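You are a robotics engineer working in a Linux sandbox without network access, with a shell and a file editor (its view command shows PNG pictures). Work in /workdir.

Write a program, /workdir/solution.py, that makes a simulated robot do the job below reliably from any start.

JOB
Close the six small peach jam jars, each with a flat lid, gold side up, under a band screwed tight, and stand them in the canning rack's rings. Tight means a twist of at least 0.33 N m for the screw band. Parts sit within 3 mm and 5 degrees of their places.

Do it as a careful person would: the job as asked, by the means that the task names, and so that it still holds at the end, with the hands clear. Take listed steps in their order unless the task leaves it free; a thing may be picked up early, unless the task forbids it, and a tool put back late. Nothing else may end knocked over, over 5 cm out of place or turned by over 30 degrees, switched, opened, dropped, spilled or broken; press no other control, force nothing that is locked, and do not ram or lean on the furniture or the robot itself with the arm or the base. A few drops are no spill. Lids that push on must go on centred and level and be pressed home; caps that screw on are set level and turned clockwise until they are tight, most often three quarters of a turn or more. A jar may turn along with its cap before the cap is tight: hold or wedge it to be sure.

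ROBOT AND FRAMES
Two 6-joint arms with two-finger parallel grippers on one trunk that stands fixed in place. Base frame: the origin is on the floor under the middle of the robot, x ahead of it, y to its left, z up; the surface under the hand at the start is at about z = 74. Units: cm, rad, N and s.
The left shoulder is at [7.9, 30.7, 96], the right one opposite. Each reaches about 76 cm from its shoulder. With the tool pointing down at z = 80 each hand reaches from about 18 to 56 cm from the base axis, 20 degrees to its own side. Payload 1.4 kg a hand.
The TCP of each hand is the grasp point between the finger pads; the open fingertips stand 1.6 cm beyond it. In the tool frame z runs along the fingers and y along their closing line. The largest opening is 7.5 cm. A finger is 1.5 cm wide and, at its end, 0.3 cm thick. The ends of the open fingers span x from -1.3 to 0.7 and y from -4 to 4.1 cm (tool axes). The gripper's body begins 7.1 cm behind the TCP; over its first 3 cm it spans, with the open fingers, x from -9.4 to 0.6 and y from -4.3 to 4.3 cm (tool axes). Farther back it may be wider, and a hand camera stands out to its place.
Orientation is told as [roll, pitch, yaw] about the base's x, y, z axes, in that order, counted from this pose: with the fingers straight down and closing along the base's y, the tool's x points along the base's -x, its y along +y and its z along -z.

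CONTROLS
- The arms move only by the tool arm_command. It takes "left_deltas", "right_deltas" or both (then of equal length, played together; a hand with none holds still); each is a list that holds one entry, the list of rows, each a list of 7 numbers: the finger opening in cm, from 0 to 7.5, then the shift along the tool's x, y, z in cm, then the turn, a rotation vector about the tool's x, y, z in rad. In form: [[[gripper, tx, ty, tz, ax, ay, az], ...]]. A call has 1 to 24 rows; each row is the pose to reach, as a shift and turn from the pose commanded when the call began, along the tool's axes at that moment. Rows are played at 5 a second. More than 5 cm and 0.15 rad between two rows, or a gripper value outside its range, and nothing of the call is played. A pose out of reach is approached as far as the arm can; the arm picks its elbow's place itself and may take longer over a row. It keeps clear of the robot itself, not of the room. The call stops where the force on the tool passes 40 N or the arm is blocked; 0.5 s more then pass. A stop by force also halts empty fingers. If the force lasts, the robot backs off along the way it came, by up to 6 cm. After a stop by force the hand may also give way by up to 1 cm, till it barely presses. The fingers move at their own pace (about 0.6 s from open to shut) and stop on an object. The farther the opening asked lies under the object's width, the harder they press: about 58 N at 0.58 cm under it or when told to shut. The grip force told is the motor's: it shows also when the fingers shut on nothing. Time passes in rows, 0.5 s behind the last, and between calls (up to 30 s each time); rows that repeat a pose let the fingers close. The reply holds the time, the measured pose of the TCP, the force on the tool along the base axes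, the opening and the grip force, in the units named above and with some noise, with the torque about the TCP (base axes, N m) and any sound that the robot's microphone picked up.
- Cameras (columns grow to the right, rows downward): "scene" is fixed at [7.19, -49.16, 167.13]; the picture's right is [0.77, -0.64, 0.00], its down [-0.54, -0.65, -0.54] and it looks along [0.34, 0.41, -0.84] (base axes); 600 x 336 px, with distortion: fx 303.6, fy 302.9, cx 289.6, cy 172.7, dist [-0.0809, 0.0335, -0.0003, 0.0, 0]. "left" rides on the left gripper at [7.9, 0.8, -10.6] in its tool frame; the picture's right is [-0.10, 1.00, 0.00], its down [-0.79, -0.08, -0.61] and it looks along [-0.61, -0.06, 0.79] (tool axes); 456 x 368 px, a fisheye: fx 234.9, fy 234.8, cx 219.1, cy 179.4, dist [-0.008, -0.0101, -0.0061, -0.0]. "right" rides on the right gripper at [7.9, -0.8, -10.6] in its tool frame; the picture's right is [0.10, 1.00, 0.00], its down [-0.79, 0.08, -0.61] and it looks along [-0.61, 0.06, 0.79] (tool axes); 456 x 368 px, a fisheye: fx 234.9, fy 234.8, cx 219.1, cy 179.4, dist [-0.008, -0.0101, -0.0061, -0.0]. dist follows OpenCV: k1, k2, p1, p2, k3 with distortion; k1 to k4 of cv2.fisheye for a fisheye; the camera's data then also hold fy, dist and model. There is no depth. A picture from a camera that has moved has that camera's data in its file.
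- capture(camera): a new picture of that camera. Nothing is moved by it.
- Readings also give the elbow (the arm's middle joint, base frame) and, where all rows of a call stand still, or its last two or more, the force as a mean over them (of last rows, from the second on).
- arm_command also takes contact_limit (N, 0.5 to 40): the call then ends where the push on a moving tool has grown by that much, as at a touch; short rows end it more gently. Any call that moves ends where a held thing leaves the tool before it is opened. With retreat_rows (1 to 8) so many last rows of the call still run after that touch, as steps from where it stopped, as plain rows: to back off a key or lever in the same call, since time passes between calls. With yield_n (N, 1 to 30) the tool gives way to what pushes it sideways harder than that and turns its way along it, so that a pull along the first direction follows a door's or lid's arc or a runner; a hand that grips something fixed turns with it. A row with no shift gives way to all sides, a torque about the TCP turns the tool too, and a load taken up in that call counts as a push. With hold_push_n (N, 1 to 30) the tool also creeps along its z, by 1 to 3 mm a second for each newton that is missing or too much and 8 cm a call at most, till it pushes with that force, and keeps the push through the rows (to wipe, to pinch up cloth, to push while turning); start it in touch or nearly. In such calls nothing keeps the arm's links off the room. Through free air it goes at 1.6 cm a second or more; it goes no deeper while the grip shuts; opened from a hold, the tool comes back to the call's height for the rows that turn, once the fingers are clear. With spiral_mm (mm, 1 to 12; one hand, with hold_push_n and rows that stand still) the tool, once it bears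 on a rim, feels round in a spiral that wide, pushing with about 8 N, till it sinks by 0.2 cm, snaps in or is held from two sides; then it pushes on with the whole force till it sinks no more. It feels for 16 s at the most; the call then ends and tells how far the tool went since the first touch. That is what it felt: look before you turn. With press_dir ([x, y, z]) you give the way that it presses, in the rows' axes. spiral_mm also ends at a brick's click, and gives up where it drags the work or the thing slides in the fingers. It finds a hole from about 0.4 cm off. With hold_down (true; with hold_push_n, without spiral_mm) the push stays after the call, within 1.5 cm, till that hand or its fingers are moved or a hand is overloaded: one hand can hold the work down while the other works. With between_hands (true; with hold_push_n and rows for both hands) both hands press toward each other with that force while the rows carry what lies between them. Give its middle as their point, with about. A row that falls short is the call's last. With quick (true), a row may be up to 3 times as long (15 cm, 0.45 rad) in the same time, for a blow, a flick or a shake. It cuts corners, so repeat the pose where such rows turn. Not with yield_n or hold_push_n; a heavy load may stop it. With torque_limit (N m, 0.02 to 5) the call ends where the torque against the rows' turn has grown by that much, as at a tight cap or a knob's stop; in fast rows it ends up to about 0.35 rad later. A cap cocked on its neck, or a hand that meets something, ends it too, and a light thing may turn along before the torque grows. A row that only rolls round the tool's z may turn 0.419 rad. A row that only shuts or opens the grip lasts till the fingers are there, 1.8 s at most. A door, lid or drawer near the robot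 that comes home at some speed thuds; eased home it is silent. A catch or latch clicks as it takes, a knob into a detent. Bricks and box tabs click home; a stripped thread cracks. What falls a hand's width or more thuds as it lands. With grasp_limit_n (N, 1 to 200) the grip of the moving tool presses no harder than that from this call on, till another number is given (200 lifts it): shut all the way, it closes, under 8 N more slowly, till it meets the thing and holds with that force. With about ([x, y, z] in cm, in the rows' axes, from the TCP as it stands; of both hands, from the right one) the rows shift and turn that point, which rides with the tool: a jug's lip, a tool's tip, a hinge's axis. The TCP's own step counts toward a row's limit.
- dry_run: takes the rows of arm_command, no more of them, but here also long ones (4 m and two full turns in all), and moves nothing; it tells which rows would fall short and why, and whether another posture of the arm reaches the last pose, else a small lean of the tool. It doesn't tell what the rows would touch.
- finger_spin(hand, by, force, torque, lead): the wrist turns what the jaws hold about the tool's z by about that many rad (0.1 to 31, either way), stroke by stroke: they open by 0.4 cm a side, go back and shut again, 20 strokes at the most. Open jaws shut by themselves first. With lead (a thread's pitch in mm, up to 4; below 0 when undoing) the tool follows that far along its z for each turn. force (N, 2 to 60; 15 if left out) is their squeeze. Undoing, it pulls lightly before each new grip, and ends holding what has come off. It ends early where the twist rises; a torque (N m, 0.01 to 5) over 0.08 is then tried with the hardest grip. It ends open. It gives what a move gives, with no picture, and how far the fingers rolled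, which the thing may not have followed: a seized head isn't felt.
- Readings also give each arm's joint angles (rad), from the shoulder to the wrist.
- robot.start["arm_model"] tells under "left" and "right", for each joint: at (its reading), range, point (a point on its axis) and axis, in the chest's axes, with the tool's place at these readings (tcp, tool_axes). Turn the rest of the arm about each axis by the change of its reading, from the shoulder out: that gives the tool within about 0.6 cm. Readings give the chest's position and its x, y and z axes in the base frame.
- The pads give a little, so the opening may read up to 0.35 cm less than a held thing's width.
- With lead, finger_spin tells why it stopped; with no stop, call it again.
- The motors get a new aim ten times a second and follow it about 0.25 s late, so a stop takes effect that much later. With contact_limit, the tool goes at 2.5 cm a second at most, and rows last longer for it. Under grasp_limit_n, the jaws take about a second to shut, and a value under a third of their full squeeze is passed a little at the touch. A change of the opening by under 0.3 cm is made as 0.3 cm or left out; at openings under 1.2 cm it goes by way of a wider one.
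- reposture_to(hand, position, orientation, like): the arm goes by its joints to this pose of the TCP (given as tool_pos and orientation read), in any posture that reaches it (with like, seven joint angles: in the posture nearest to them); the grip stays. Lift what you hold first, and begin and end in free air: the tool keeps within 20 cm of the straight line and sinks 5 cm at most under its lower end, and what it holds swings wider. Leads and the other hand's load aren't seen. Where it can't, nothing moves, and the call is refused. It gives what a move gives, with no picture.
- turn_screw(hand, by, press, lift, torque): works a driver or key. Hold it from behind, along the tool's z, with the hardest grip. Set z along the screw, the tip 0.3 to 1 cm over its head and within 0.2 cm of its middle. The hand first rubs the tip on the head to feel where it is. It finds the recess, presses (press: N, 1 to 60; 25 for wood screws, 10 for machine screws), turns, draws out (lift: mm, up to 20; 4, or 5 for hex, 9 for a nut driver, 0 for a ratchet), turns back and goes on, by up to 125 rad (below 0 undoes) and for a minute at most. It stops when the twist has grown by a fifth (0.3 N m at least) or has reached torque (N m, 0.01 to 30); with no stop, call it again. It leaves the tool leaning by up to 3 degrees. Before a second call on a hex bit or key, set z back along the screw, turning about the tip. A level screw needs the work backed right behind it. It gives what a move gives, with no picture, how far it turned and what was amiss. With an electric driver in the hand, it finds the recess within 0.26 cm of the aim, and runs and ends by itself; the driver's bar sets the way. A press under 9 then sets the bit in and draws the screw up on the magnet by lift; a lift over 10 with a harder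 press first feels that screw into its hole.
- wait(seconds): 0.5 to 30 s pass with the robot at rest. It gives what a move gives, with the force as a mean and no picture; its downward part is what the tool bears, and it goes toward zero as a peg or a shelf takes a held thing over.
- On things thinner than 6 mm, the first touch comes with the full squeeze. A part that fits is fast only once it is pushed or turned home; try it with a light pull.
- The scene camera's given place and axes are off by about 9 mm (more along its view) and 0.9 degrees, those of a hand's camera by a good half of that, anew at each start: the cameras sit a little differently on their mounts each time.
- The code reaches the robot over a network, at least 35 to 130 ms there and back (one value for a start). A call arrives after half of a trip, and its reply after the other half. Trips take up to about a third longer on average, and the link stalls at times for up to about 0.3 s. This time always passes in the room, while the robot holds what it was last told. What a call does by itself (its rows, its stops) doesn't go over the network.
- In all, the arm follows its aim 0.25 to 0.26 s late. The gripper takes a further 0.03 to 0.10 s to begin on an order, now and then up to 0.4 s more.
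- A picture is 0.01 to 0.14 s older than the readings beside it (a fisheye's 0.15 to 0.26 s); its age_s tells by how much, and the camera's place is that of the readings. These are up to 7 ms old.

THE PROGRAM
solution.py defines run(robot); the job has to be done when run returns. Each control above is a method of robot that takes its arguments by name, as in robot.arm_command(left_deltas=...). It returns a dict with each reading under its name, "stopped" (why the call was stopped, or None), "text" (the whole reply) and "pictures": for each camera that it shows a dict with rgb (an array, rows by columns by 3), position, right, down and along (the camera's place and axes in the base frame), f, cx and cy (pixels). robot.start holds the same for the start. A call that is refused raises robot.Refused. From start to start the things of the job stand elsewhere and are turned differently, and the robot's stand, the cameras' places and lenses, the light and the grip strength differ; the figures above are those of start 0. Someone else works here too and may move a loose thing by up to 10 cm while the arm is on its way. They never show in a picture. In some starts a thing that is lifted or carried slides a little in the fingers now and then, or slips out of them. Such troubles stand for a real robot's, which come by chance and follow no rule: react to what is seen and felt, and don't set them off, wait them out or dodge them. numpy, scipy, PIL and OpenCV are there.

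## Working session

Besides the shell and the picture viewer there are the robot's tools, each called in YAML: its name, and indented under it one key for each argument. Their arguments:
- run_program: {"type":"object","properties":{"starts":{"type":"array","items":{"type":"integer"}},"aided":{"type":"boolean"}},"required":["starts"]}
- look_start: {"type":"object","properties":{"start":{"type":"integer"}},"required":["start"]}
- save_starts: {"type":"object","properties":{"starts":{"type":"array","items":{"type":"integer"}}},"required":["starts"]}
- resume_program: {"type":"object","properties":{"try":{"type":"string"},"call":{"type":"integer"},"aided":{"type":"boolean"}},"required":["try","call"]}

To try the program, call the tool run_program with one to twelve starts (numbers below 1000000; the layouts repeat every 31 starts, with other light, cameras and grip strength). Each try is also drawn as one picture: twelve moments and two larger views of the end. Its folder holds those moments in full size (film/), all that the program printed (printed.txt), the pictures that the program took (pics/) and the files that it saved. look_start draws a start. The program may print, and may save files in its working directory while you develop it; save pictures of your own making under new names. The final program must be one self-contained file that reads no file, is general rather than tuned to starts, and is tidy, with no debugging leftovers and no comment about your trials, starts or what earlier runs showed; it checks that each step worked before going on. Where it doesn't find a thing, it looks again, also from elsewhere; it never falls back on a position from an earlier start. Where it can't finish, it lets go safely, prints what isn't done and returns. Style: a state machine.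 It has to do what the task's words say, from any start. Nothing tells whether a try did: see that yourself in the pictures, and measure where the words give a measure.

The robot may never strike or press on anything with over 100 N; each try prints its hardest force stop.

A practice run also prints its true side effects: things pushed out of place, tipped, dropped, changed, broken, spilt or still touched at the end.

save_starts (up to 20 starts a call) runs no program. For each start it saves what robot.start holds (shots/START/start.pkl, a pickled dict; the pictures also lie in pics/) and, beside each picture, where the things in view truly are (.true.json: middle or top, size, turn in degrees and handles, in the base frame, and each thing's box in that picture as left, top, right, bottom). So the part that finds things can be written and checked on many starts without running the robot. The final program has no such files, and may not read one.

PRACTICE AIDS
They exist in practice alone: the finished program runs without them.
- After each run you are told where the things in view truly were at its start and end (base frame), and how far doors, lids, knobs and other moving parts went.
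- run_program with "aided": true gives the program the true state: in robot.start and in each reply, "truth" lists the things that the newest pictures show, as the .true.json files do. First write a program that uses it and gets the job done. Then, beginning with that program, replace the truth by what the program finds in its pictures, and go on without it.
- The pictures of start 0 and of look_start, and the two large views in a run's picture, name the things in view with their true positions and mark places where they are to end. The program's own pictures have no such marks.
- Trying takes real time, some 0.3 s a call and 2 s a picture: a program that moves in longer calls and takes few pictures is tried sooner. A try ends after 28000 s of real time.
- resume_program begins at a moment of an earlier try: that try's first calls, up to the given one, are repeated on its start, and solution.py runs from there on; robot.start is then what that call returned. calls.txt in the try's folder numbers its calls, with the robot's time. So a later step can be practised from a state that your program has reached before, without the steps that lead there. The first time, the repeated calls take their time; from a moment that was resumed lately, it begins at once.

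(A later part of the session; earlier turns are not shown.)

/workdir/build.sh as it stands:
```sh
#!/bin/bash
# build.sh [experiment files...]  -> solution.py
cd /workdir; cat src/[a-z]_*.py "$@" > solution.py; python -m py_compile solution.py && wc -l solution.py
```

```bash
cd /workdir && cat src/b_vision.py src/d_things.py
```

```text
# ---------------------------------------------------------------- the things' shapes

TABLE = 74.0
RACK_FLOOR, PLATE = TABLE + 0.55, TABLE + 0.72      # where the jars stand, and where the rack's holes appear
HOLE_PITCH, HOLE_COUNT = 2.0, np.array([14, 9])


class Shape:
    """A round thing as circles (radius, height over its foot): those of its outline and of its bore."""

    def __init__(self, outline, bore=(), on_jar=False):
        self.outline = [circle(*c) for c in outline]
        self.bore = [circle(*c) for c in bore]
        self.on_jar = on_jar            # the outline's lower side merges with the jam, whose flanks count instead


JAR_HEIGHT, JAM_LEVEL, BAND_HEIGHT = 9.8, 9.15, 1.55
FLANK_RADIUS, FLANK_LEVELS = 2.92, np.arange(2.5, 7.3, 0.4)
JAR = Shape([(2.86, JAM_LEVEL)], on_jar=True)     # the glass hardly shows; the jam's top does
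LID_ON_JAR = Shape([(3.34, 9.84), (3.32, 10.0)], on_jar=True)
BAND_ON_JAR = Shape([(3.59, 9.85), (3.5, 10.15)], on_jar=True)
LOOSE_ON_JAR = Shape([(3.59, 10.4), (3.5, 10.7)], on_jar=True)
LID = Shape([(3.34, 0.22), (3.32, 0.38)])
BAND = Shape([(3.59, 0.1), (3.59, 1.25), (3.5, BAND_HEIGHT)], [(2.8, BAND_HEIGHT), (3.55, 0.0)])


# ---------------------------------------------------------------- pictures

class Picture:
    """A hand camera's picture, with the camera's true pose in the base frame."""

    def __init__(self, shot, pose=None, hidden=None):
        self.rgb = shot["rgb"]
        self.focal = np.array([shot["f"], shot["fy"]])
        self.centre = np.array([shot["cx"], shot["cy"]])
        self.dist = np.array(shot["dist"])
        U, _, V = np.linalg.svd(np.array([shot["right"], shot["down"], shot["along"]], float).T)
        self.read_pose = frame(U @ V, shot["position"])
        self.pose = self.read_pose if pose is None else pose
        rows, columns = np.indices(self.rgb.shape[:2])
        self.clear = np.hypot(columns - self.centre[0], rows - self.centre[1]) < 232
        if hidden is not None:
            self.clear &= ~hidden
        self.balance()

    def balance(self):
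        """Colours relative to the table's, with their brightness, strength and redness."""
        image = cv2.GaussianBlur(self.rgb.astype(np.float32), (0, 0), 0.5) + 4
        pixels = image[self.clear][::7]
        pixels = pixels[pixels.sum(1) > np.percentile(pixels.sum(1), 45)]
        tint = pixels[:, 2] / pixels[:, 0]
        white = np.median(pixels[tint >= np.percentile(tint, 45)], axis=0)
        self.balanced = (image / white).astype(np.float32)
        red, green, blue = np.moveaxis(self.balanced, 2, 0)
        self.bright = (red + green + blue) / 3
        self.colour = (red - blue) / (red + blue + 0.05)
        self.redness = (red - green) / (np.maximum(red - blue, 0) + 0.08)

    def bend(self, angle):
        return np.polyval([*self.dist[::-1], 1.0], angle * angle)

    def image_of(self, local):
        radius = np.hypot(local[..., 0], local[..., 1]) + 1e-9
        angle = np.minimum(np.arctan2(radius, local[..., 2]), 1.4)
        return local[..., :2] * (angle * self.bend(angle) / radius)[..., None] * self.focal + self.centre

    def project(self, points):
        return self.image_of(apply(inverse(self.pose), points))

    def on_plane(self, pixels, z):
        """Where the pixels' rays meet the level z; NaN for rays that look too flat."""
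        flat = (np.asarray(pixels, float) - self.centre) / self.focal
        radius = np.linalg.norm(flat, axis=-1, keepdims=True) + 1e-9
        angle = radius
        for _ in range(8):
            angle = radius / self.bend(angle)
        rays = np.concatenate([flat / radius * np.sin(angle), np.cos(angle)], axis=-1) @ self.pose[:3, :3].T
        drop = np.where(rays[..., 2:] < -0.25, rays[..., 2:], np.nan)
        return self.pose[:3, 3] + rays * (z - self.pose[2, 3]) / drop

    def sample(self, image, pixels, border=0.0):
        grid = np.asarray(pixels, np.float32)
        grid = grid.reshape(len(grid), -1, 2)
        values = cv2.remap(image.astype(np.float32), grid, None, cv2.INTER_LINEAR, borderValue=border)
        return values.reshape(np.shape(pixels)[:-1] + image.shape[2:])

    def sees(self, pixels):
        return self.sample(self.clear, pixels) > 0.99


def contour(picture, shape, pose):
    """The points of a thing that make its contour, with the directions that lead off it in the picture."""
    points, normals = [], []
    for circles, side in ((shape.outline, 1), (shape.bore, -1)):
        if not circles:
            continue
        drawn = [picture.project(apply(pose, c)) for c in circles]
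        hull = cv2.convexHull(np.vstack(drawn).astype(np.float32))
        for own, pixels in zip(circles, drawn):
            along = np.roll(pixels, -1, axis=0) - np.roll(pixels, 1, axis=0)
            normal = along[:, ::-1] * [1, -1] / (np.linalg.norm(along, axis=1)[:, None] + 1e-9)
            normal *= side * np.sign(np.sum(normal * (pixels - pixels.mean(0))))
            if side > 0:
                keep = [cv2.pointPolygonTest(hull, tuple(p), True) < 0.05 for p in pixels.tolist()]
            else:
                others = [d.astype(np.float32) for d in drawn if d is not pixels]
                keep = [all(cv2.pointPolygonTest(d, tuple(p), False) > 0 for d in others) for p in pixels.tolist()]
            if shape.on_jar:
                up = picture.project(apply(pose, own + [0, 0, 0.1])) - pixels
                keep = keep & (np.sum(normal * up, axis=1) > -0.1 * np.linalg.norm(up, axis=1))
            points.append(own[keep])
            normals.append(normal[keep])
    x, y, z = apply(inverse(pose), picture.pose[:3, 3])
    if shape.on_jar and np.hypot(x, y) > max(z - JAR_HEIGHT, 2 * FLANK_RADIUS):
        for side in (-1, 1):
            angle = np.arctan2(y, x) + side * np.arccos(FLANK_RADIUS / np.hypot(x, y))
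            out = np.array([np.cos(angle), np.sin(angle), 0.0])
            flank = FLANK_RADIUS * out + np.outer(FLANK_LEVELS, [0, 0, 1])
            normal = picture.project(apply(pose, flank + 0.1 * out)) - picture.project(apply(pose, flank))
            points.append(flank)
            normals.append(normal / np.linalg.norm(normal, axis=1)[:, None])
    return np.vstack(points), np.vstack(normals)


def find_edges(picture, pixels, normals, reach):
    """Along each normal: how far off the thing's edge is, whether it is distinct, and whether it is in view.

    From afar the edge is where the thing's colour ends; close up it is the last step before an even
    background, which a highlight on the rim does not mislead."""
    steps = np.arange(-reach - 2, reach + 5.51, 0.5)
    count = len(steps) - 15
    offsets = steps[4:4 + count]
    lines = pixels[:, None] + steps[:, None] * normals[:, None]
    seen = picture.sees(lines)
    usable = seen[:, :count] & seen[:, 8:8 + count]
    rgb = picture.sample(picture.balanced, lines)
    change = (rgb[:, 5:-3] - rgb[:, 3:-5]) + 0.5 * (rgb[:, 6:-2] - rgb[:, 2:-6])
    if reach > 3:
        colour = picture.sample(picture.colour, lines)
        inside, outside = colour[:, :count], colour[:, 8:8 + count]
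        step = change[:, :count, 2]
        usable &= (inside > 0.08) & (inside > outside + 0.02) & (step > 0.1 * (rgb[:, 4:4 + count, 2] + 0.25))
        merit = step
    else:
        size = np.linalg.norm(change, axis=-1)
        step = size[:, :count]
        merit = step / (np.max([size[:, k:k + count] for k in (4, 5, 6, 7)], axis=0) + 0.06)
        usable &= (step > 0.07) & (merit > 0.7)
    usable[:, 1:-1] &= (step[:, 1:-1] >= step[:, :-2]) & (step[:, 1:-1] >= step[:, 2:])
    best = 1 + np.argmax((np.where(usable, merit, 0) * np.exp(-0.5 * (offsets / (1.2 * reach)) ** 2))[:, 1:-1], axis=1)
    index = np.arange(len(pixels))
    before, peak, after = (step[index, best + k] for k in (-1, 0, 1))
    fine = np.clip(0.5 * (after - before) / np.maximum(2 * peak - before - after, 1e-6), -1, 1)
    return offsets[best] + 0.5 * fine, usable[index, best], seen[:, 4 + count // 2]


class Fit:
    """A thing's pose from its contour, with the shares of the contour that are in view and that agree."""

    def __init__(self, pose, seen, support, spread):
        self.pose, self.seen, self.support, self.spread = pose, seen, support, spread
        self.place = pose[:3, 3]
        self.tilt = float(np.arccos(np.clip(pose[2, 2], -1, 1)))


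def fit_shape(picture, shape, start, reach=6.0, height=0.1, tilt=1e-4):
    """Fit a shape's contour to the picture; height and tilt tell how far these may be from the start's."""
    state = np.zeros(5)

    def placed(x):
        return frame(rot([x[3], x[4], 0]) @ start[:3, :3], start[:3, 3] + x[:3])

    for span, freedom in ((reach, 0.05), (max(reach / 2, 3.0), 0.1), (3.0, 0.3), (3.0, 1.0), (2.0, 1.0)):
        prior = 1 / np.array([5.0, 5.0, height * freedom, tilt * freedom, tilt * freedom])
        points, normals = contour(picture, shape, placed(state))
        pixels = picture.project(apply(placed(state), points))
        offsets, distinct, seen = find_edges(picture, pixels, normals, span)
        if distinct.sum() < 10:
            return Fit(placed(state), seen.mean(), 0.0, 9.0)
        J = np.stack([np.sum((picture.project(apply(placed(state + d), points)) - pixels) * normals, axis=1) / 1e-3
                      for d in 1e-3 * np.eye(5)], axis=1)
        step = np.zeros(5)
        for width in (span, span / 2, span / 4, 0.5, 0.5):
            weight = distinct / (1 + ((offsets - J @ step) / max(width, 0.5)) ** 2) ** 2
            normal = J.T @ (J * weight[:, None]) + np.diag(prior ** 2)
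            step = np.linalg.solve(normal, J.T @ (weight * offsets) - prior ** 2 * state)
        state += step
    agree = distinct & (np.abs(offsets - J @ step) < 0.8)
    spread = float(np.sqrt(np.linalg.eigvalsh(np.linalg.inv(normal)[:2, :2]).max()))
    return Fit(placed(state), seen.mean(), agree.sum() / max(seen.sum(), 1), spread)


def dark_spots(picture):
    """Small dark spots on a light ground: their pixels, and their places if they are the rack's holes."""
    grey = cv2.GaussianBlur(picture.bright, (0, 0), 0.35)
    ground = cv2.morphologyEx(grey, cv2.MORPH_CLOSE, cv2.getStructuringElement(cv2.MORPH_ELLIPSE, (15, 15)))
    depth = (ground - grey) / (ground + 0.03)
    spots = []
    count, labels, boxes, _ = cv2.connectedComponentsWithStats(((depth > 0.27) & (ground > 0.35) & picture.clear).astype(np.uint8))
    for i in range(1, count):
        x, y, w, h, area = boxes[i]
        if 3 <= area <= 170 and area >= 0.5 * w * h and max(w, h) <= min(17, 3 * min(w, h)) and min(x, y) >= 2:
            window = np.s_[y - 2:y + h + 2, x - 2:x + w + 2]
            own = cv2.dilate((labels[window] == i).astype(np.uint8), np.ones((3, 3), np.uint8))
            m = cv2.moments(np.clip(depth[window] - 0.14, 0, 0.3) * own)
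            spots.append((x - 2 + m["m10"] / m["m00"], y - 2 + m["m01"] / m["m00"]))
    pixels = np.array(spots).reshape(-1, 2)
    places = picture.on_plane(pixels, PLATE)
    return pixels[np.isfinite(places[:, 0])], places[np.isfinite(places[:, 0])]


def find_holes(picture):
    """The rack's holes in view: their pixels, their whole-numbered places in the grid, and the grid's turn."""
    pixels, places = dark_spots(picture)
    places = places[:, :2]
    if len(places) < 20:
        return None
    distances, nearest = cKDTree(places).query(places, 5)
    arms = places[nearest[:, 1:]] - places[:, None]
    phase = np.exp(4j * np.arctan2(arms[..., 1], arms[..., 0])).mean(axis=1)
    squareness = np.abs(phase) - np.abs(distances[:, 1:] / HOLE_PITCH - 1).max(axis=1)
    best = None
    for seed in np.argsort(-squareness)[:6]:
        if squareness[seed] < 0.55:
            break
        turn = np.angle(phase[seed]) / 4
        grid = (places - places[seed]) @ rot([0, 0, turn])[:2, :2] / distances[seed, 1:].mean()
        taken = np.zeros(len(places), bool)
        for radius in (1.5, 2.3, 3.2, 4.5, 6.5, 9, 17, 17):
            whole = np.round(grid)
            taken = (np.abs(grid - whole).max(axis=1) < (0.25 if radius < 3 else 0.14)) & (np.hypot(*whole.T) < radius)
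            if taken.sum() < 4:
                break
            H = cv2.findHomography(places[taken], whole[taken])[0] if taken.sum() >= 12 else None
            if H is None:
                flat = np.c_[places, np.ones(len(places))]
                grid = flat @ np.linalg.lstsq(flat[taken], whole[taken], rcond=None)[0]
            else:
                grid = cv2.perspectiveTransform(places[None], H)[0]
        neighbours = cKDTree(whole[taken]).query_ball_point(whole, 1.5, return_length=True)
        taken &= neighbours >= 3
        if taken.sum() >= 20 and (best is None or taken.sum() > len(best[0])):
            best = pixels[taken], whole[taken].astype(int), turn
    return best


def find_fingertips(grey, guesses):
    """The pixels of the dark fingertips near the guessed ones."""
    tips = []
    for u, v in np.round(guesses).astype(int):
        window = cv2.resize(grey[v - 32:v + 40, u - 36:u + 36], None, fx=4, fy=4, interpolation=cv2.INTER_CUBIC)
        level = (np.percentile(window[-60:], 8) + np.percentile(window, 70)) / 2
        _, labels, boxes, _ = cv2.connectedComponentsWithStats((window < level).astype(np.uint8))
        rows, columns = np.nonzero(labels == 1 + np.argmax(boxes[1:, 4]))
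        end = rows < rows.min() + 16
        tips.append([u - 36.375 + columns[end].mean() / 4, v - 32.375 + rows[end].mean() / 4])
    return np.array(tips)


# ---------------------------------------------------------------- finding the things

BOARD, POST = TABLE + 1.0, TABLE + 1.8      # the tops of the lids' board and of its posts
LEDGE_LEVELS = (80.0, 86.5)                 # the plate that bears the arms may reach over the table
CENTRED = 0.17                              # a jar this near its ring's middle is left alone
CELL = 0.4
AREA = np.stack(np.meshgrid(np.arange(10, 90, CELL), np.arange(-68, 86, CELL), [0.0], indexing="ij"), -1)[:, :, 0]


def ramp(values, low, high):
    return np.clip((values - low) / (high - low), 0, 1)


def jam_paint(picture):
    return ramp(picture.colour, 0.25, 0.45) * ramp(picture.redness, 0.36, 0.44)


def gold_paint(picture):
    return ramp(picture.colour, 0.24, 0.38) * ramp(picture.redness, 0.44, 0.38)


def brass_paint(picture):
    return ramp(picture.colour, 0.07, 0.2) * ramp(picture.redness, 0.5, 0.42)


@dataclass(eq=False)
class Kind:
    """How a sort of thing looks and how it is held."""
    name: str
    shape: Shape
    paint: object       # marks the pixels that have its colour
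    painted: tuple      # the radii between which its top has that colour
    feet: tuple         # the levels on which it may stand
    radius: float
    height: float
    tip: float          # the fingertips' height over its foot when it is gripped
    hover: float        # the hand waits this far above that for a last look
    squeeze: float
    weight: float


OPEN_JAR = Kind("open jar", JAR, jam_paint, (0, 2.6), (TABLE,), 3.35, JAR_HEIGHT, 5.9, 5.2, 200, 4.2)
LIDDED_JAR = Kind("jar with a lid", LID_ON_JAR, gold_paint, (0, 3.1), (TABLE,), 3.35, 10.0, 5.9, 5.4, 200, 4.2)
BANDED_JAR = Kind("jar with a loose band", LOOSE_ON_JAR, gold_paint, (0, 3.3), (), 3.62, 10.9, 8.9, 2.6, 200, 4.3)
CLOSED_JAR = Kind("closed jar", BAND_ON_JAR, gold_paint, (0, 3.3), (TABLE, RACK_FLOOR), 3.62, 10.2, 7.4, 3.4, 200, 4.3)
FLAT_LID = Kind("lid", LID, gold_paint, (0, 3.1), (POST, TABLE), 3.35, 0.4, -0.5, 2.0, 12, 0.0)
SCREW_BAND = Kind("band", BAND, brass_paint, (2.9, 3.6), (TABLE,), 3.62, BAND_HEIGHT, 0.35, 1.8, 40, 0.0)
JARS = (OPEN_JAR, LIDDED_JAR, BANDED_JAR, CLOSED_JAR)
KINDS = (*JARS, FLAT_LID, SCREW_BAND)


@dataclass(eq=False)
class Thing:
    kind: Kind
    place: np.ndarray       # the middle of its foot
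    off: np.ndarray = None  # how far it was seen to stand from the middle of its ring
    troubles: int = 0

    @property
    def top(self):
        return self.place + [0, 0, self.kind.height]

    @property
    def centred(self):
        return self.off is not None and np.hypot(*self.off[:2]) < CENTRED


def suggestions(picture, kind, foot):
    """The places where the picture's colours suggest a thing of this kind."""
    level = foot + kind.shape.outline[-1][0, 2]
    points = AREA + [0, 0, level]
    pixels = picture.project(points)
    near = np.linalg.norm(points - picture.pose[:3, 3], axis=-1) < 2.5 * (picture.pose[2, 3] - level)
    paint = (picture.sample(kind.paint(picture), pixels) - 0.5) * (picture.sees(pixels) & near)
    radius = np.hypot(*np.mgrid[-13:14, -13:14]) * CELL
    low, high = kind.painted
    own = (radius >= low) & (radius <= high)
    others = [zone / zone.sum() for zone in (abs(radius - high - 1.15) < 0.45, radius < low - 1.3) if zone.any()]
    score = cv2.filter2D(paint.astype(np.float32), -1, (own / own.sum() - np.mean(others, axis=0)).astype(np.float32))
    return AREA[(score > 0.35) & (score >= cv2.dilate(score, np.ones((9, 9), np.uint8)))] + [0, 0, foot]


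def paint_share(picture, kind, place):
    """How much of the thing's top has its colour, or None if it is not in view."""
    pixels = picture.project(place + circle(kind.painted[1] - 0.4, kind.shape.outline[-1][0, 2], 24))
    seen = picture.sees(pixels)
    return picture.sample(kind.paint(picture), pixels)[seen].mean() if seen.mean() > 0.6 else None


def find_jam(picture, place):
    """A jar's place, mended sideways by the jam that shows through its glass; None if it is not about there."""
    side = np.cross([0, 0, 1], picture.pose[:3, 3] - place)
    side /= np.linalg.norm(side)
    steps, shifts = np.arange(-6.0, 6.01, 0.05), np.arange(-1.5, 1.51, 0.05)
    jam = ramp(picture.colour, 0.12, 0.32) * ramp(picture.redness, 0.34, 0.42) * ramp(picture.redness, 0.8, 0.65)
    across = place + steps[:, None, None] * side + np.outer(np.arange(3.0, 6.1, 0.5), [0, 0, 1])
    profile = picture.sample(jam, picture.project(across)).mean(axis=1)
    beyond = np.abs(steps - shifts[:, None]) - 3.1
    flanks = -beyond * np.exp(-(beyond / 0.8) ** 2)
    match = flanks @ profile / np.maximum(flanks, 0).sum(axis=1)
    return place + side * shifts[np.argmax(match)] if match.max() > 0.4 else None


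def sight_things(picture):
    """What a picture may show: each a kind, a level, a place and a merit."""
    for kind in KINDS:
        for foot in kind.feet:
            for place in suggestions(picture, kind, foot):
                fit = fit_shape(picture, kind.shape, upright(place), reach=5.0, height=0.02)
                if fit.support > 0.55 and fit.seen > 0.6:
                    nearness = 30 / np.linalg.norm(fit.place - picture.pose[:3, 3])
                    yield kind, foot, fit.place, (fit.support - 0.53) * fit.seen * nearness ** 2


def find_things(pictures, sightings):
    """The things on which the pictures agree, the surest first."""
    claims = []
    for kind, foot, place, _ in sightings:
        places, merits = zip(*[(p, m) for k, f, p, m in sightings if k is kind and f == foot and gap(p, place) < 1.2])
        claims.append((sum(merits), Thing(kind, np.r_[np.average(places, axis=0, weights=merits)[:2], foot])))
    things = []
    for merit, thing in sorted(claims, key=lambda claim: -claim[0]):
        if merit < 0.1 or any(gap(thing.place, other.place) < 5.5 for other in things):
            continue
        if thing.kind in JARS:
            shares = [paint_share(p, thing.kind, thing.place) for p in pictures if gap(p.pose[:3, 3], thing.place) < 42]
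            shares = [share for share in shares if share is not None]
            if not shares or np.mean(np.array(shares) > 0.5) < 0.6:
                continue
        things.append(thing)
    return things


def rack_holes(picture):
    found = find_holes(picture)
    return np.empty((0, 3)) if found is None else picture.on_plane(found[0], PLATE)


def hole_errors(rack, places):
    """How far each place lies from the nearest hole of a rack at this pose."""
    cells = apply(inverse(rack), places)[:, :2] / HOLE_PITCH + (HOLE_COUNT - 1) / 2
    return (cells - np.clip(np.round(cells), 0, HOLE_COUNT - 1)) * HOLE_PITCH @ rack[:3, :2].T


def is_astray(rack, holes):
    return len(holes) > 0 and np.mean(np.linalg.norm(hole_errors(rack, holes), axis=1) > 0.7) > 0.15


def rack_shift(picture, rack, near):
    """How far the holes round a place appear from where they belong, or None if too few of them show."""
    places = dark_spots(picture)[1]
    errors = hole_errors(rack, places[np.linalg.norm(places - near, axis=1) < 13.0])
    errors = errors[np.linalg.norm(errors, axis=1) < 0.7]
    if len(errors) < 5:
        return None
    agreeing = errors[np.linalg.norm(errors - np.median(errors, axis=0), axis=1) < 0.2]
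    return agreeing.mean(axis=0) if len(agreeing) >= max(5, 0.6 * len(errors)) else None


def find_rack(views):
    """The rack's pose from the holes seen in several views, or None."""
    holes = max(views, key=len)
    distances, nearest = cKDTree(holes).query(holes, 3)
    steps = (holes[nearest[:, 1:]] - holes[:, None])[distances[:, 1:] < 1.2 * HOLE_PITCH]
    R = rot([0, 0, np.angle(np.exp(4j * np.arctan2(steps[:, 1], steps[:, 0])).mean()) / 4])
    phase = np.angle(np.exp(2j * np.pi * (holes @ R)[:, :2] / HOLE_PITCH).mean(axis=0))
    grid = frame(R, R @ [*phase * HOLE_PITCH / (2 * np.pi), PLATE])
    rack = rack_in_grid(apply(inverse(grid), np.vstack(views)))
    return None if rack is None else grid @ rack


def find_ledge(picture):
    """How far forward the dark plate under the arms reaches, from a picture taken above its edge."""
    xs, ys = np.arange(12.0, 21.0, 0.1), picture.pose[1, 3] + np.arange(-16.0, 16.0)
    reaches = []
    for z in LEDGE_LEVELS:
        pixels = picture.project(np.stack(np.meshgrid(xs, ys, [z]), -1)[:, :, 0])
        seen = picture.sees(pixels)
        bright = np.log(picture.sample(picture.bright, pixels) + 0.05)
        step = ((bright[:, 4:] - bright[:, :-4]) * (seen[:, 4:] & seen[:, :-4])).sum(axis=0)
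        reaches.append(xs[2 + np.argmax(step)])
    return float(np.clip(min(reaches), 14.5, 18.5))
```

```bash
cd /workdir && cat src/e_plan.py src/f_survey.py src/h_choose.py; for s in 0 2 3 4 7 11 13 14 17 18; do echo "$s: $(grep -v '^ *[0-9]* measure_' runs/022_start$s/trace.txt | tr '\n' '|' | cut -c1-230)"; done
```

```text
# ---------------------------------------------------------------- planning grips and ways

COUNT = 6
RING_TOP = TABLE + 3.2
TABLE_SPACE = (45.0, 0.0), 100.0, TABLE + 11.5      # a column that holds all the things, wherever they are
RINGS = np.array([[x, y, RACK_FLOOR - PLATE] for x in (-9.65, 0.0, 9.65) for y in (-4.8, 4.8)])
HOLD = np.array([-0.3, 0.0, 0.75])          # a held thing's axis goes through this point of the tool
TIP_CORNERS = np.array([[0.65, 0.0, 1.6], [-1.0, 0.0, 1.6]])
SIGHT = np.array([-0.26, 0.0, 0.966])       # the middle of the camera's clear view, in the tool's axes,
SIGHT_PAST = np.array([-0.14, 0.0, 0.99])   # and of its view past a held thing
LEANS = (0.3, 0.45, 0.15, 0.6, 0.75, 0.0, 0.9, 1.05, -0.3, -0.45, -0.6)
SWINGS = np.array([0.0, 0.25, -0.25, 0.5, -0.5, 0.8, -0.8, 1.1, -1.1, 1.45, -1.45, 1.8, -1.8])
BENDS = (0.55, 0.25)                        # of the elbow: a stretched arm moves less exactly
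FULL_STROKE = np.linspace(1.9, -1.9, 20)


def hand_points():
    """Points on the open hand with its wrist and camera, in the tool's frame."""
    points = [(x, 0.0, -12.4) for x in (0.0, 2.0, 4.0, 6.0)]
    points += product((6.9, 9.7), (-2.2, 0.0, 2.2), (-13.7, -10.8))
    for z, back, side in ((1.6, -1.0, 4.1), (0.0, -2.3, 4.3), (-2.0, -3.9, 4.7), (-3.5, -5.4, 5.4),
                          (-5.0, -9.4, 7.2), (-7.0, -9.4, 7.2), (-9.0, -9.4, 4.5)):
        across = (-side, side) if z > -6 else np.linspace(-side, side, 5)
        points += product(np.linspace(back, 0.65, int((0.65 - back) / 2.5) + 2), across, [z])
    wrist = [circle(r, z, 8) - [4.4, 0, 0] for r, z in ((3, -13), (3, -17), (3.5, -21), (4.5, -25), (4.5, -29))]
    return np.vstack([points, *wrist])


HAND = hand_points()
LEEWAY = np.minimum(0.05 + 0.15 * (1.6 - HAND[:, 2]), 0.9)


class Hold:
    """A thing and its pose in the tool's frame."""

    def __init__(self, thing, lean, tip=None):
        self.thing, self.lean = thing, lean
        R = tool_axes(0.0, lean)
        if tip is None:
            ground = TABLE if thing.place[2] < BOARD - 0.5 else BOARD
            tip = max(thing.kind.tip, ground + 0.1 - thing.place[2])
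        self.in_tool = frame(R.T, HOLD + R[2] * (min((TIP_CORNERS - HOLD) @ R[2]) - tip))
        self.origin = None              # the place and the swing at which it was taken

    def pose(self, arm, place, swing):
        """The tool's pose with the thing upright at this place, swung off the line from the shoulder."""
        return frame(about("z", arm.chain.heading_to(place) + swing), place) @ inverse(self.in_tool)

    @property
    def points(self):
        kind = self.thing.kind
        return apply(self.in_tool, np.vstack([circle(kind.radius, z, 12) for z in np.linspace(0, kind.height, 3)]))


@dataclass
class Move:
    """A plan to carry a thing to a place."""
    arm: Arm
    hold: Hold
    pick: float         # the tool's swing where it takes the thing
    place: np.ndarray
    drop: float         # and where it puts it


def covered_kind(known, looks_banded, spare_bands):
    """How far on a covered jar is. A band is hard to tell from afar, so the number of loose ones must agree."""
    if known is OPEN_JAR or (known is BANDED_JAR and not looks_banded and spare_bands > 0):
        return LIDDED_JAR
    return BANDED_JAR if known is LIDDED_JAR and looks_banded and spare_bands < 0 else known


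class Scene:
    """What stands on the table and round it, and the free ways between."""

    def __init__(self):
        self.rack, self.ledge = upright([60.0, 8.0, PLATE]), 16.5       # until they are measured
        self.things = []
        self.posts = []
        self.barriers = []              # upright columns to keep out of: place, radius and top
        self.footholds = []             # every place where a thing has stood: the table is there

    def of(self, *kinds):
        return [thing for thing in self.things if thing.kind in kinds]

    @property
    def rings(self):
        return apply(self.rack, RINGS)

    def ring_at(self, place):
        return next((ring for ring in self.rings if gap(ring, place) < 2.0), None)

    def update(self, known, seen):
        """Take over what a survey has found, with what is known of those things; tells whether all were found."""
        jars = [thing for thing in seen if thing.kind in JARS][:COUNT]
        spare_bands = sum(thing.kind is SCREW_BAND for thing in seen) - sum(old.kind in JARS[:2] for old in known)
        for thing in sorted(seen, key=lambda thing: min((gap(thing.place, old.place) for old in known), default=0)):
            alike = [old for old in known if old.kind is thing.kind or (old.kind in JARS and thing.kind in JARS)]
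            old = min(alike, key=lambda old: gap(old.place, thing.place), default=None)
            if old is None or gap(old.place, thing.place) > 12.0:
                old = Thing(BANDED_JAR if thing.kind is CLOSED_JAR else thing.kind, thing.place)
            known = [other for other in known if other is not old]
            if thing.kind in JARS[1:]:
                thing.kind = covered_kind(old.kind, thing.kind is CLOSED_JAR, spare_bands)
            thing.troubles, thing.off = old.troubles, old.off if gap(old.place, thing.place) < 0.8 else None
        for jar in jars:
            jar.place[2] = TABLE if self.ring_at(jar.place) is None else RACK_FLOOR
        lids, bands = (COUNT - sum(jar.kind in kinds for jar in jars) for kinds in (JARS[1:], JARS[2:]))
        loose = [thing for thing in seen if thing.kind is FLAT_LID][:lids] + [thing for thing in seen if thing.kind is SCREW_BAND][:bands]
        self.things = jars + loose
        for thing in self.things:
            marks = self.posts if thing.place[2] > BOARD else self.footholds
            if all(gap(thing.place, mark) > 3.0 for mark in marks):
                marks.append(thing.place)
        return len(self.things) == COUNT + lids + bands

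    @contextmanager
    def keeping_out(self, place, radius, top):
        self.barriers.append((place, radius, top))
        try:
            yield
        finally:
            self.barriers.pop()

    @contextmanager
    def supposing(self, thing, place, kind=None):
        """For planning ahead: the scene with one thing elsewhere, or further on."""
        before = thing.place, thing.kind
        thing.place, thing.kind = place, kind or thing.kind
        try:
            yield
        finally:
            thing.place, thing.kind = before

    def room(self, points, without=None, floor=True):
        """How far each point is from the nearest obstacle, but for the thing left out."""
        x, y, z = np.moveaxis(points, -1, 0).copy()
        along, across, _ = np.moveaxis(np.abs(apply(inverse(self.rack), points)), -1, 0)
        rack = np.minimum(np.maximum(along - 14.2, across - 9.2), np.maximum(along - 17, across - 4))
        room = np.minimum.reduce([
            np.maximum(rack, z - RING_TOP),
            np.maximum(x - self.ledge, np.abs(z - np.mean(LEDGE_LEVELS)) - np.ptp(LEDGE_LEVELS) / 2),
            np.maximum(np.interp(y, *self.back()) + 0.4 * (z - TABLE) - x, np.abs(y - self.rack[1, 3]) - 38),
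            z - TABLE + (0 if floor else 99)])
        columns = [(thing.place, thing.kind.radius, thing.top[2]) for thing in self.things if thing is not without]
        columns += [(post, 6.3, BOARD) for post in self.posts] + [((6, side), 6.0, 101.0) for side in (-30, 30)]
        low, high = np.array([[x.min(), y.min(), z.min()], [x.max(), y.max(), z.max()]]) + [[-3], [3]]
        for (u, v, *_), radius, top in columns + self.barriers:
            if low[2] < top and low[0] - radius < u < high[0] + radius and low[1] - radius < v < high[1] + radius:
                room = np.minimum(room, np.maximum(np.sqrt((x - u) ** 2 + (y - v) ** 2) - radius, z - top))
        return room

    def back(self):
        """For each y, the x up to which the table is free: the card stands behind the rack and the things."""
        ys = np.arange(-60.0, 80.0, 2.0)
        marks = np.array([self.rack[:3, 3], *self.footholds, *self.posts])
        behind_things = np.where(np.abs(ys[:, None] - marks[:, 1]) < 11, marks[:, 0] + 6.0, 0).max(axis=1)
        return ys, np.maximum(behind_things, self.rack[0, 3] + np.abs(self.rack[0, :2]) @ [16.0, 9.2] + 5.5)

    def allows(self, arm, poses, without=None, margin=0.0, bend=BENDS[1]):
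        """For each run of poses: whether the arm reaches them all and the hand touches nothing there."""
        good = arm.chain.reaches(poses, bend=bend).all(axis=-1)
        if good.any():
            points = apply(poses[good].reshape(-1, 4, 4), HAND)
            good[good] = (self.room(points, without) >= LEEWAY + margin).reshape(good.sum(), -1).all(axis=1)
        return good

    def swings(self, arm, hold, place, bend=BENDS[1]):
        """The swings at which the hand can come down to hold a thing at this place, and lift it."""
        heights = np.linspace(0, max(self.lift(place), hold.thing.kind.hover) + 0.8, 3)
        poses = np.stack([raised(hold.pose(arm, place, SWINGS), height) for height in heights], axis=1)
        return list(SWINGS[self.allows(arm, poses, hold.thing, bend=bend)])

    def stroke(self, arm, hold, place, without, height=0.0):
        """The longest clockwise run of swings through which the hand can turn what it holds at this place."""
        poses = hold.pose(arm, place, FULL_STROKE)
        good = self.allows(arm, np.stack([poses, raised(poses, height)], axis=1), without)
        runs = np.split(np.arange(len(good)), np.flatnonzero(~good))
        return max((list(FULL_STROKE[run[good[run]]]) for run in runs), key=len)

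    def lifted(self, arm, hold, place, swing):
        """The pose at which a thing is just clear of its place, and of the ledge."""
        forward = max(0.0, self.ledge + hold.thing.kind.radius + 1.8 - place[0])
        return shifted(hold.pose(arm, place, swing), [forward, 0.0, self.lift(place)])

    def lift(self, place):
        return 2.5 if self.ring_at(place) is None else RING_TOP + 1.3 - RACK_FLOOR

    def route(self, arm, start, goal, hold=None):
        """The rows of the lowest free way from start to goal, or None."""
        chain, ends = arm.chain, np.array([start, goal])
        points, load = (HAND, None) if hold is None else (np.vstack([HAND, hold.points]), hold.thing)
        heavy = load is not None and load.kind in JARS
        radii, least = chain.distance_to(ends[:, :3, 3]), self.room(apply(ends, points), load).min(axis=1)

        def over(T, level, limit):
            """T at this level, drawn in to this radius and leant forward as far as the reach demands."""
            out, radius = (T[:3, 3] - chain.shoulder) * [1, 1, 0], chain.distance_to(T[:3, 3])
            place = [*(chain.shoulder + out * np.clip(radius, 23, limit) / radius)[:2], level]
            leans = np.outer(np.arange(0.0, 0.35 if heavy else 0.8, 0.1), np.cross(out, Z) / radius)
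            poses = frame(Rotation.from_rotvec(leans).as_matrix() @ T[:3, :3], place)
            return next(iter(poses[chain.reaches(poses, margin=0.02, bend=0.2)]), None)

        makeshift = None
        for rise, limit in [(None, 99), *product((0, 3, 6, 9, 12, 16), (99, 60, 52, 44, 36))]:
            if radii.max() < limit < 99:
                continue
            vias = [] if rise is None else [over(T, ends[:, 2, 3].max() + rise, limit) for T in ends]
            if any(V is None for V in vias):
                continue
            marks = [start, *(V for V, T in zip(vias, ends) if np.linalg.norm(V[:3, 3] - T[:3, 3]) > 0.5), goal]
            rows = np.vstack([arm.sweep(A, B, 2.5 if heavy else 3.5) for A, B in zip(marks, marks[1:])])
            room = self.room(apply(rows, points), load).min(axis=1) + 0.15
            travelled = np.linalg.norm(rows[:, None, :3, 3] - ends[:, :3, 3], axis=-1)
            if np.all(room >= np.minimum((least + 0.15 * travelled).min(axis=1), 1.8)):
                return rows
            if makeshift is None and np.all(room >= min(least.min(), 1.8)):
                makeshift = rows
        return makeshift

    def viewpoints(self, arm, thing, distance, axes):
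        """Free poses from which the camera sees the thing's top unhidden; those with the given axes first."""
        lean, swing = np.array(sorted(product(LEANS, SWINGS), key=lambda wish: abs(wish[0] - 0.1) + 0.4 * abs(wish[1]))).T
        R = np.repeat([*axes, *tool_axes(arm.chain.heading_to(thing.place) + swing, lean)], 2, axis=0)
        sights = np.outer(np.resize([distance, distance + 7], len(R)), SIGHT_PAST if arm.hold else SIGHT) + arm.mount[:3, 3]
        poses = frame(R, thing.top - np.einsum("nij,nj->ni", R, sights))
        for T in poses[arm.chain.reaches(poses)]:
            rays = np.linspace(thing.top + circle(2.5, 0, 6), apply(T, arm.mount[:3, 3]), 20)[3:]
            if self.allows(arm, T[None, None], margin=1.2)[0] and self.room(rays, thing).min() > 0:
                yield T

    def spots(self, thing):
        """Free places on the table for a thing, with the room to spare round it."""
        low, high = np.min(self.footholds + self.posts, axis=0), np.max(self.footholds + self.posts, axis=0)
        low[0] = min(low[0], self.rack[0, 3] - np.abs(self.rack[0, :2]) @ [14.0, 9.2] + 3.0)
        xs, ys = np.arange(low[0] - 0.5, high[0], 1.0), np.arange(low[1], high[1], 1.0)
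        places = np.stack(np.meshgrid(xs, ys, [TABLE]), -1).reshape(-1, 3)
        spare = np.minimum(self.room(places - 9 * Z, thing, floor=False), places[:, 0] - self.ledge) - thing.kind.radius
        return places[spare > 1.0], spare[spare > 1.0]

    def moves(self, arms, thing, places):
        """For each of these places in turn, the handiest move of the thing to it, if one of the arms can manage it.

        After trouble with the thing, the move is done another way."""
        def handy(arm, hold, place):
            easy = self.swings(arm, hold, place, BENDS[0])
            return [(0.6 * abs(swing) + (swing not in easy), swing) for swing in easy[:3] or self.swings(arm, hold, place)[:3]]

        grips = [(arm, hold, handy(arm, hold, thing.place)) for arm, hold in product(arms, [Hold(thing, lean) for lean in LEANS])]
        grips = [grip for grip in grips if grip[2]]
        for place in places if grips else ():
            options = [(a + b + abs(hold.lean - 0.3) + 0.2 * arms.index(arm), Move(arm, hold, pick, place, drop))
                       for arm, hold, picks in grips for (a, pick), (b, drop) in product(picks, handy(arm, hold, place))]
            best = (move for _, move in sorted(options, key=lambda option: option[0])[:20])
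            yield from list(islice(filter(self.has_route, best), 1 + thing.troubles % 4))[-1:]

    def has_route(self, move):
        arm, hold = move.arm, move.hold
        ends = self.lifted(arm, hold, hold.thing.place, move.pick), self.lifted(arm, hold, move.place, move.drop)
        return self.route(arm, *ends, hold) is not None


def best_apart(places, costs, count, apart=3.0):
    """The cheapest places that are not too near each other."""
    for _ in range(count):
        if not np.isfinite(costs).any():
            return
        place = places[np.argmin(costs)]
        costs = np.where(gap(places, place) < apart, np.inf, costs)
        yield place


# ---------------------------------------------------------------- moving about and looking round

CLEAR = TABLE + 17.0                        # the hand is above everything from this height on
RACK_GUESSES = ((45, 8), (38, 8), (52, 8), (45, 22), (45, -6))
RACK_VIEWS = ((0.15, -0.7, 36), (0.3, -1.4, 32), (0.7, -0.6, 37), (0.8, 0.1, 35),      # lean, spin, distance
              (0.6, 0.9, 33), (0.3, 1.4, 34), (0.0, 0.6, 31), (0.1, 0.0, 29))
OVERVIEWS = {"left": ((-18, 30, 0.0), (-18, 40, 1.2), (-2, 10, 1.2), (-2, 30, 1.2), (14, 30, 1.2), (6, 40, 1.2),
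                      (-2, 30, -1.2), (-2, 50, -1.2), (-18, 50, -1.2)),      # x and y from the rack, and the spin
             "right": ((-10, -40, -1.2), (-18, -40, 0.0), (-10, -30, 0.0), (-18, -10, 0.0), (-2, -30, 1.2), (-10, -40, 1.2))}


def view_of(arm, target, distance, lean=0.0, spin=0.0):
    """A pose in free air, near the one wished for, from which the camera sees the target."""
    heading = arm.chain.heading_to(target)
    for more in np.arange(0.0, 0.9, 0.08):
        R = tool_axes(heading, lean + more, spin)
        T = frame(R, target - R @ (SIGHT * distance + arm.mount[:3, 3]))
        T = raised(T, max(0.0, CLEAR - min(T[2, 3], apply(T, arm.mount[:3, 3])[2])))
        if arm.chain.reaches(T, margin=0.12):
            return T
    return None


def try_to_go(scene, arm, goal):
    rows = None if goal is None else scene.route(arm, arm.pose, goal, arm.hold)
    if rows is not None:
        arm.play([*rows, goal])
    return rows is not None


def go(scene, arm, goal):
    if not try_to_go(scene, arm, goal):
        raise Setback(f"the {arm.name} arm finds no free way")


def home_of(arm):
    """Out of the other arm's way, high over its own side."""
    heading, place = (0.6, [28.0, 45.0]) if arm.name == "left" else (-0.9, [23.0, -52.0])
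    return frame(tool_axes(heading, 0.2), [*place, CLEAR + 6])


def is_home(arm):
    return np.linalg.norm(arm.pose[:3, 3] - home_of(arm)[:3, 3]) < 2.0


def go_home(scene, arm):
    if not is_home(arm):
        go(scene, arm, home_of(arm))


def survey_rack(scene, arm):
    """Calibrate the arm on the rack's holes; returns the rack's pose as this arm knows it."""
    for x, y in RACK_GUESSES:
        if try_to_go(scene, arm, view_of(arm, np.array([x, y, PLATE]), 38, 0.3)):
            holes = arm.note_rack(arm.look())
            if holes is not None:
                break
    else:
        raise Setback("the rack is not to be seen")
    for sweep in range(4):
        for lean, spin, distance in RACK_VIEWS:
            middle = (holes.min(axis=0) + holes.max(axis=0)) / 2
            if try_to_go(scene, arm, view_of(arm, middle, distance + 2 * sweep, lean, spin * (1 - 0.2 * sweep))):
                picture = arm.look()
                more = arm.note_rack(picture)
                holes = holes if more is None else np.vstack([holes, more])
        rack = arm.calibrate(picture) if len(arm.rack_views) >= 8 else None
        if rack is not None:
            return rack
    raise Setback(f"the {arm.name} arm could not be calibrated")


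def calibrate_arms(scene, arms):
    """Calibrate both arms and give them one frame; returns the rack's pose in it."""
    racks = []
    for arm in arms:
        racks.append(survey_rack(scene, arm))
        go_home(scene, arm)
    if racks[0][:3, 0] @ racks[1][:3, 0] < 0:
        racks[1] = turned(racks[1], about("z", np.pi))
    rack = between(*racks, 0.5)
    for arm, own in zip(arms, racks):
        arm.chain.base = rack @ inverse(own) @ arm.chain.base
    return rack


def measure_ledge(scene, arms):
    reaches = []
    for arm, y in zip(arms, (18.0, -8.0)):
        go(scene, arm, view_of(arm, np.array([26.0, y, TABLE]), 36))
        reaches.append(find_ledge(arm.look()))
        go_home(scene, arm)
    return max(reaches)


def overview(scene, arm, sweep):
    """Pictures of the arm's side of the table; each sweep takes them from other sides."""
    pictures = []
    for x, y, spin in OVERVIEWS[arm.name]:
        target = np.array([max(scene.rack[0, 3] + x, 27.0), scene.rack[1, 3] + y, TABLE])
        view = view_of(arm, target, 36, 0.0, (spin, -spin or 0.9, -0.9 * (spin == 0))[sweep])
        if view is not None and scene.allows(arm, view[None, None], margin=1.0)[0] and try_to_go(scene, arm, view):
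            pictures.append(arm.look())
    go_home(scene, arm)
    return pictures


# ---------------------------------------------------------------- choosing the next move

class Planner:
    """Finds moves for the two arms. The right hand turns the bands, pointing straight down."""

    def __init__(self, scene, left, right):
        self.scene, self.left, self.right = scene, left, right

    def nearer_first(self, place):
        return sorted((self.left, self.right), key=lambda arm: arm.chain.distance_to(place))

    def by_ease(self, kind):
        return sorted(self.scene.of(kind), key=lambda thing: (thing.troubles, self.right.chain.distance_to(thing.place)))

    def work_stroke(self, jar):
        """The swings through which a band can be turned on the jar where it stands; none if they are too few."""
        if self.scene.ring_at(jar.place) is not None or self.right.chain.distance_to(jar.place) > 44:
            return []
        hold = Hold(Thing(SCREW_BAND, jar.place), 0.0)
        stroke = self.scene.stroke(self.right, hold, jar.place + THREAD_END * Z, jar, height=3.5)
        return stroke if len(stroke) >= 14 else []

    def band_onto(self, jar, bands=None):
        """A move of a band on to the jar, or None; at best with the grip that can go on to turn it."""
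        bands, stroke = bands or self.by_ease(SCREW_BAND), self.work_stroke(jar)
        place = jar.place + THREAD_START * Z
        for band in bands:
            hold = Hold(band, 0.0)
            for pick in self.scene.swings(self.right, hold, band.place, BENDS[0])[band.troubles:band.troubles + 3]:
                move = Move(self.right, hold, pick, place, stroke[0])
                if self.scene.has_route(move):
                    return move
        return self.first_move(bands, place)

    def lid_onto(self, jar):
        return self.first_move(self.by_ease(FLAT_LID), jar.place + LID_SEAT * Z)

    def first_move(self, things, place):
        for thing in things:
            for move in self.scene.moves(self.nearer_first(thing.place), thing, [place]):
                return move
        return None

    def relay(self, thing, cost, usable, wise, count=20):
        """A move of the thing to the cheapest free spot at which it is usable and wise to have it, or None."""
        scene = self.scene

        def holds_at(place, test):
            with scene.supposing(thing, place):
                return test()

        places, spare = scene.spots(thing)
        costs = cost(places, self.left.chain.distance_to(places), self.right.chain.distance_to(places)) - np.minimum(spare, 7.0)
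        spots = best_apart(places, np.where(gap(places, thing.place) > 2.5, costs, np.inf), count)
        moves = scene.moves(self.nearer_first(thing.place), thing, (place for place in spots if holds_at(place, usable)))
        return next((move for move in moves if holds_at(move.place, wise)), None)

    def bring_jar(self, jar, foresight):
        """A move of the jar to where it can be closed; with foresight, only to where nothing then blocks the rest."""
        def cost(places, left, right):
            ease = 0.15 * np.abs(right - 30) + 0.3 * np.maximum(left - 52, 0)
            return np.where((right > 17) & (right < 43), ease, np.inf)

        def wise():
            lid = jar.kind is not OPEN_JAR or self.lid_onto(jar)
            band = jar.kind is BANDED_JAR or self.band_onto(jar)
            with self.scene.supposing(jar, jar.place, CLOSED_JAR):
                return lid and band and self.to_ring(jar)

        return self.relay(jar, cost, lambda: self.work_stroke(jar), wise if foresight else lambda: True)

    def bring_out(self, things, usable):
        """A move of an awkwardly placed thing into the open, to where it is usable, or None."""
        def cost(places, left, right):
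            cramped = np.maximum(self.scene.ledge + 12 - places[:, 0], 0)
            return np.where(np.minimum(left, right) < 55, 0.2 * np.maximum(left, right) + cramped, np.inf)

        moves = (self.relay(thing, cost, lambda: True, lambda: usable(thing), count=60) for thing in things)
        return next(filter(None, moves), None)

    def to_ring(self, jar):
        """A move of the jar into its ring or else a free one: the far ones first, since the hand comes in low."""
        scene = self.scene
        own = scene.ring_at(jar.place)
        free = [ring for ring in scene.rings if all(gap(ring, other.place) > 6.0 for other in scene.things if other is not jar)]
        for ring in [own] if own is not None else sorted(free, key=lambda ring: -self.left.chain.distance_to(ring)):
            for move in scene.moves(self.nearer_first(ring), jar, [ring]):
                return move
        return None


0: 0 CALIBRATE |8 SURVEY |   {'open jar': 6, 'lid': 6, 'band': 6} ledge 16.8|calls 40 setbacks 0 cpu 4|
2: 0 CALIBRATE |8 SURVEY |   {'open jar': 6, 'lid': 6, 'band': 6} ledge 15.5|calls 40 setbacks 0 cpu 3|
3: 0 CALIBRATE |8 SURVEY |   {'open jar': 6, 'lid': 6, 'band': 6} ledge 16.0|calls 40 setbacks 0 cpu 3|
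4: 0 CALIBRATE |misfit [(9, 0.72), (9, 1.14)]|48 SURVEY |   {'open jar': 6, 'lid': 6, 'band': 6} ledge 14.9|calls 80 setbacks 0 cpu 5|
7: 0 CALIBRATE |misfit [(9, 0.71), (9, 0.7)]|48 SURVEY |   {'open jar': 6, 'lid': 6, 'band': 6} ledge 18.1|calls 80 setbacks 0 cpu 4|
11: 0 CALIBRATE |misfit [(9, 0.59), (9, 0.94)]|48 SURVEY |   {'open jar': 6, 'lid': 6, 'band': 6} ledge 17.7|calls 80 setbacks 0 cpu 5|
13: 0 CALIBRATE |misfit [(9, 1.05), (9, 1.08)]|49 SURVEY |   {'open jar': 6, 'lid': 6, 'band': 6} ledge 18.4|calls 81 setbacks 0 cpu 4|
14: 0 CALIBRATE |8 SURVEY |   {'open jar': 6, 'lid': 6, 'band': 6} ledge 15.6|calls 40 setbacks 0 cpu 3|
17: 0 CALIBRATE |misfit [(9, 0.75), (9, 0.71)]|48 SURVEY |   {'open jar': 6, 'lid': 6, 'band': 6} ledge 16.3|calls 80 setbacks 0 cpu 5|
18: 0 CALIBRATE |misfit [(9, 0.6), (9, 0.9)]|47 SURVEY |   {'open jar': 6, 'lid': 6, 'band': 6} ledge 18.5|calls 79 setbacks 0 cpu 5|
```

```bash
cd /workdir && ./build.sh dev/e_job.py && rm -rf runs/022_start*/film; df -h /workdir | tail -1
```

```text
2014 solution.py
/dev/vda        252G  2.0G   80G   3% /
```

run_program:
  starts: [3]
  aided: true

```text
start 3: the program ran to its end; ended at 404 s after 238 calls; force stops 0; side effects: none; picture: runs/023_start3/film.png
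truly, at the start (base frame, cm): canning rack middle [48.8, 8.7, 75.6], turned -90.0 degrees; small peach jam jar middle [52.1, 61.5, 78.9], turned -67.0 degrees; flat jam lid middle [50.9, -15.1, 76.0], turned 172.0 degrees; small peach jam jar middle [52.2, 45.7, 78.9], turned 146.0 degrees; flat jam lid middle [49.4, -25.0, 76.0], turned 172.0 degrees; small peach jam jar middle [52.0, 32.9, 78.9], turned 162.0 degrees; flat jam lid middle [48.0, -34.9, 76.0], turned 172.0 degrees; small peach jam jar middle [71.7, 49.2, 78.9], turned 66.0 degrees; flat jam lid middle [60.8, -16.5, 76.0], turned 172.0 degrees; small peach jam jar middle [63.1, 33.1, 78.9], turned 85.0 degrees; flat jam lid middle [59.3, -26.4, 76.0], turned 172.0 degrees; small peach jam jar middle [63.6, 20.6, 78.9], turned -172.0 degrees; flat jam lid middle [57.9, -36.3, 76.0], turned 172.0 degrees; screw band middle [31.5, 6.3, 74.8], turned 122.0 degrees; screw band middle [33.2, 25.6, 74.8], turned -111.0 degrees; screw band middle [31.7, -18.9, 74.8], turned 166.0 degrees
truly, at the end (base frame, cm): canning rack middle [48.8, 8.7, 75.6], turned -90.0 degrees; small peach jam jar middle [52.1, 61.5, 78.9], turned -67.0 degrees; flat jam lid middle [50.9, -15.1, 76.0], turned 172.0 degrees; small peach jam jar middle [52.2, 45.7, 78.9], turned 146.0 degrees; flat jam lid middle [49.4, -25.0, 76.0], turned 172.0 degrees; small peach jam jar middle [52.0, 32.9, 78.9], turned 162.0 degrees; flat jam lid middle [30.9, -5.4, 83.8], turned -136.0 degrees; small peach jam jar middle [71.7, 49.2, 78.9], turned 66.0 degrees; flat jam lid middle [60.8, -16.5, 76.0], turned 172.0 degrees; small peach jam jar middle [63.1, 33.1, 78.9], turned 85.0 degrees; flat jam lid middle [59.3, -26.4, 76.0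], turned 172.0 degrees; small peach jam jar middle [30.9, -5.4, 78.9], turned 142.0 degrees; flat jam lid middle [57.9, -36.3, 76.0], turned 172.0 degrees; screw band middle [33.9, 15.2, 74.8], turned 128.0 degrees; screw band middle [33.2, 25.6, 74.8], turned -111.0 degrees; screw band middle [32.2, -19.0, 74.8], turned 164.0 degrees
123 put_band: the band does not sit well in the fingers
186 put_band: the band does not sit well in the fingers
238 put_band: the band has moved
238 calls 238 setbacks 3 cpu 11
```

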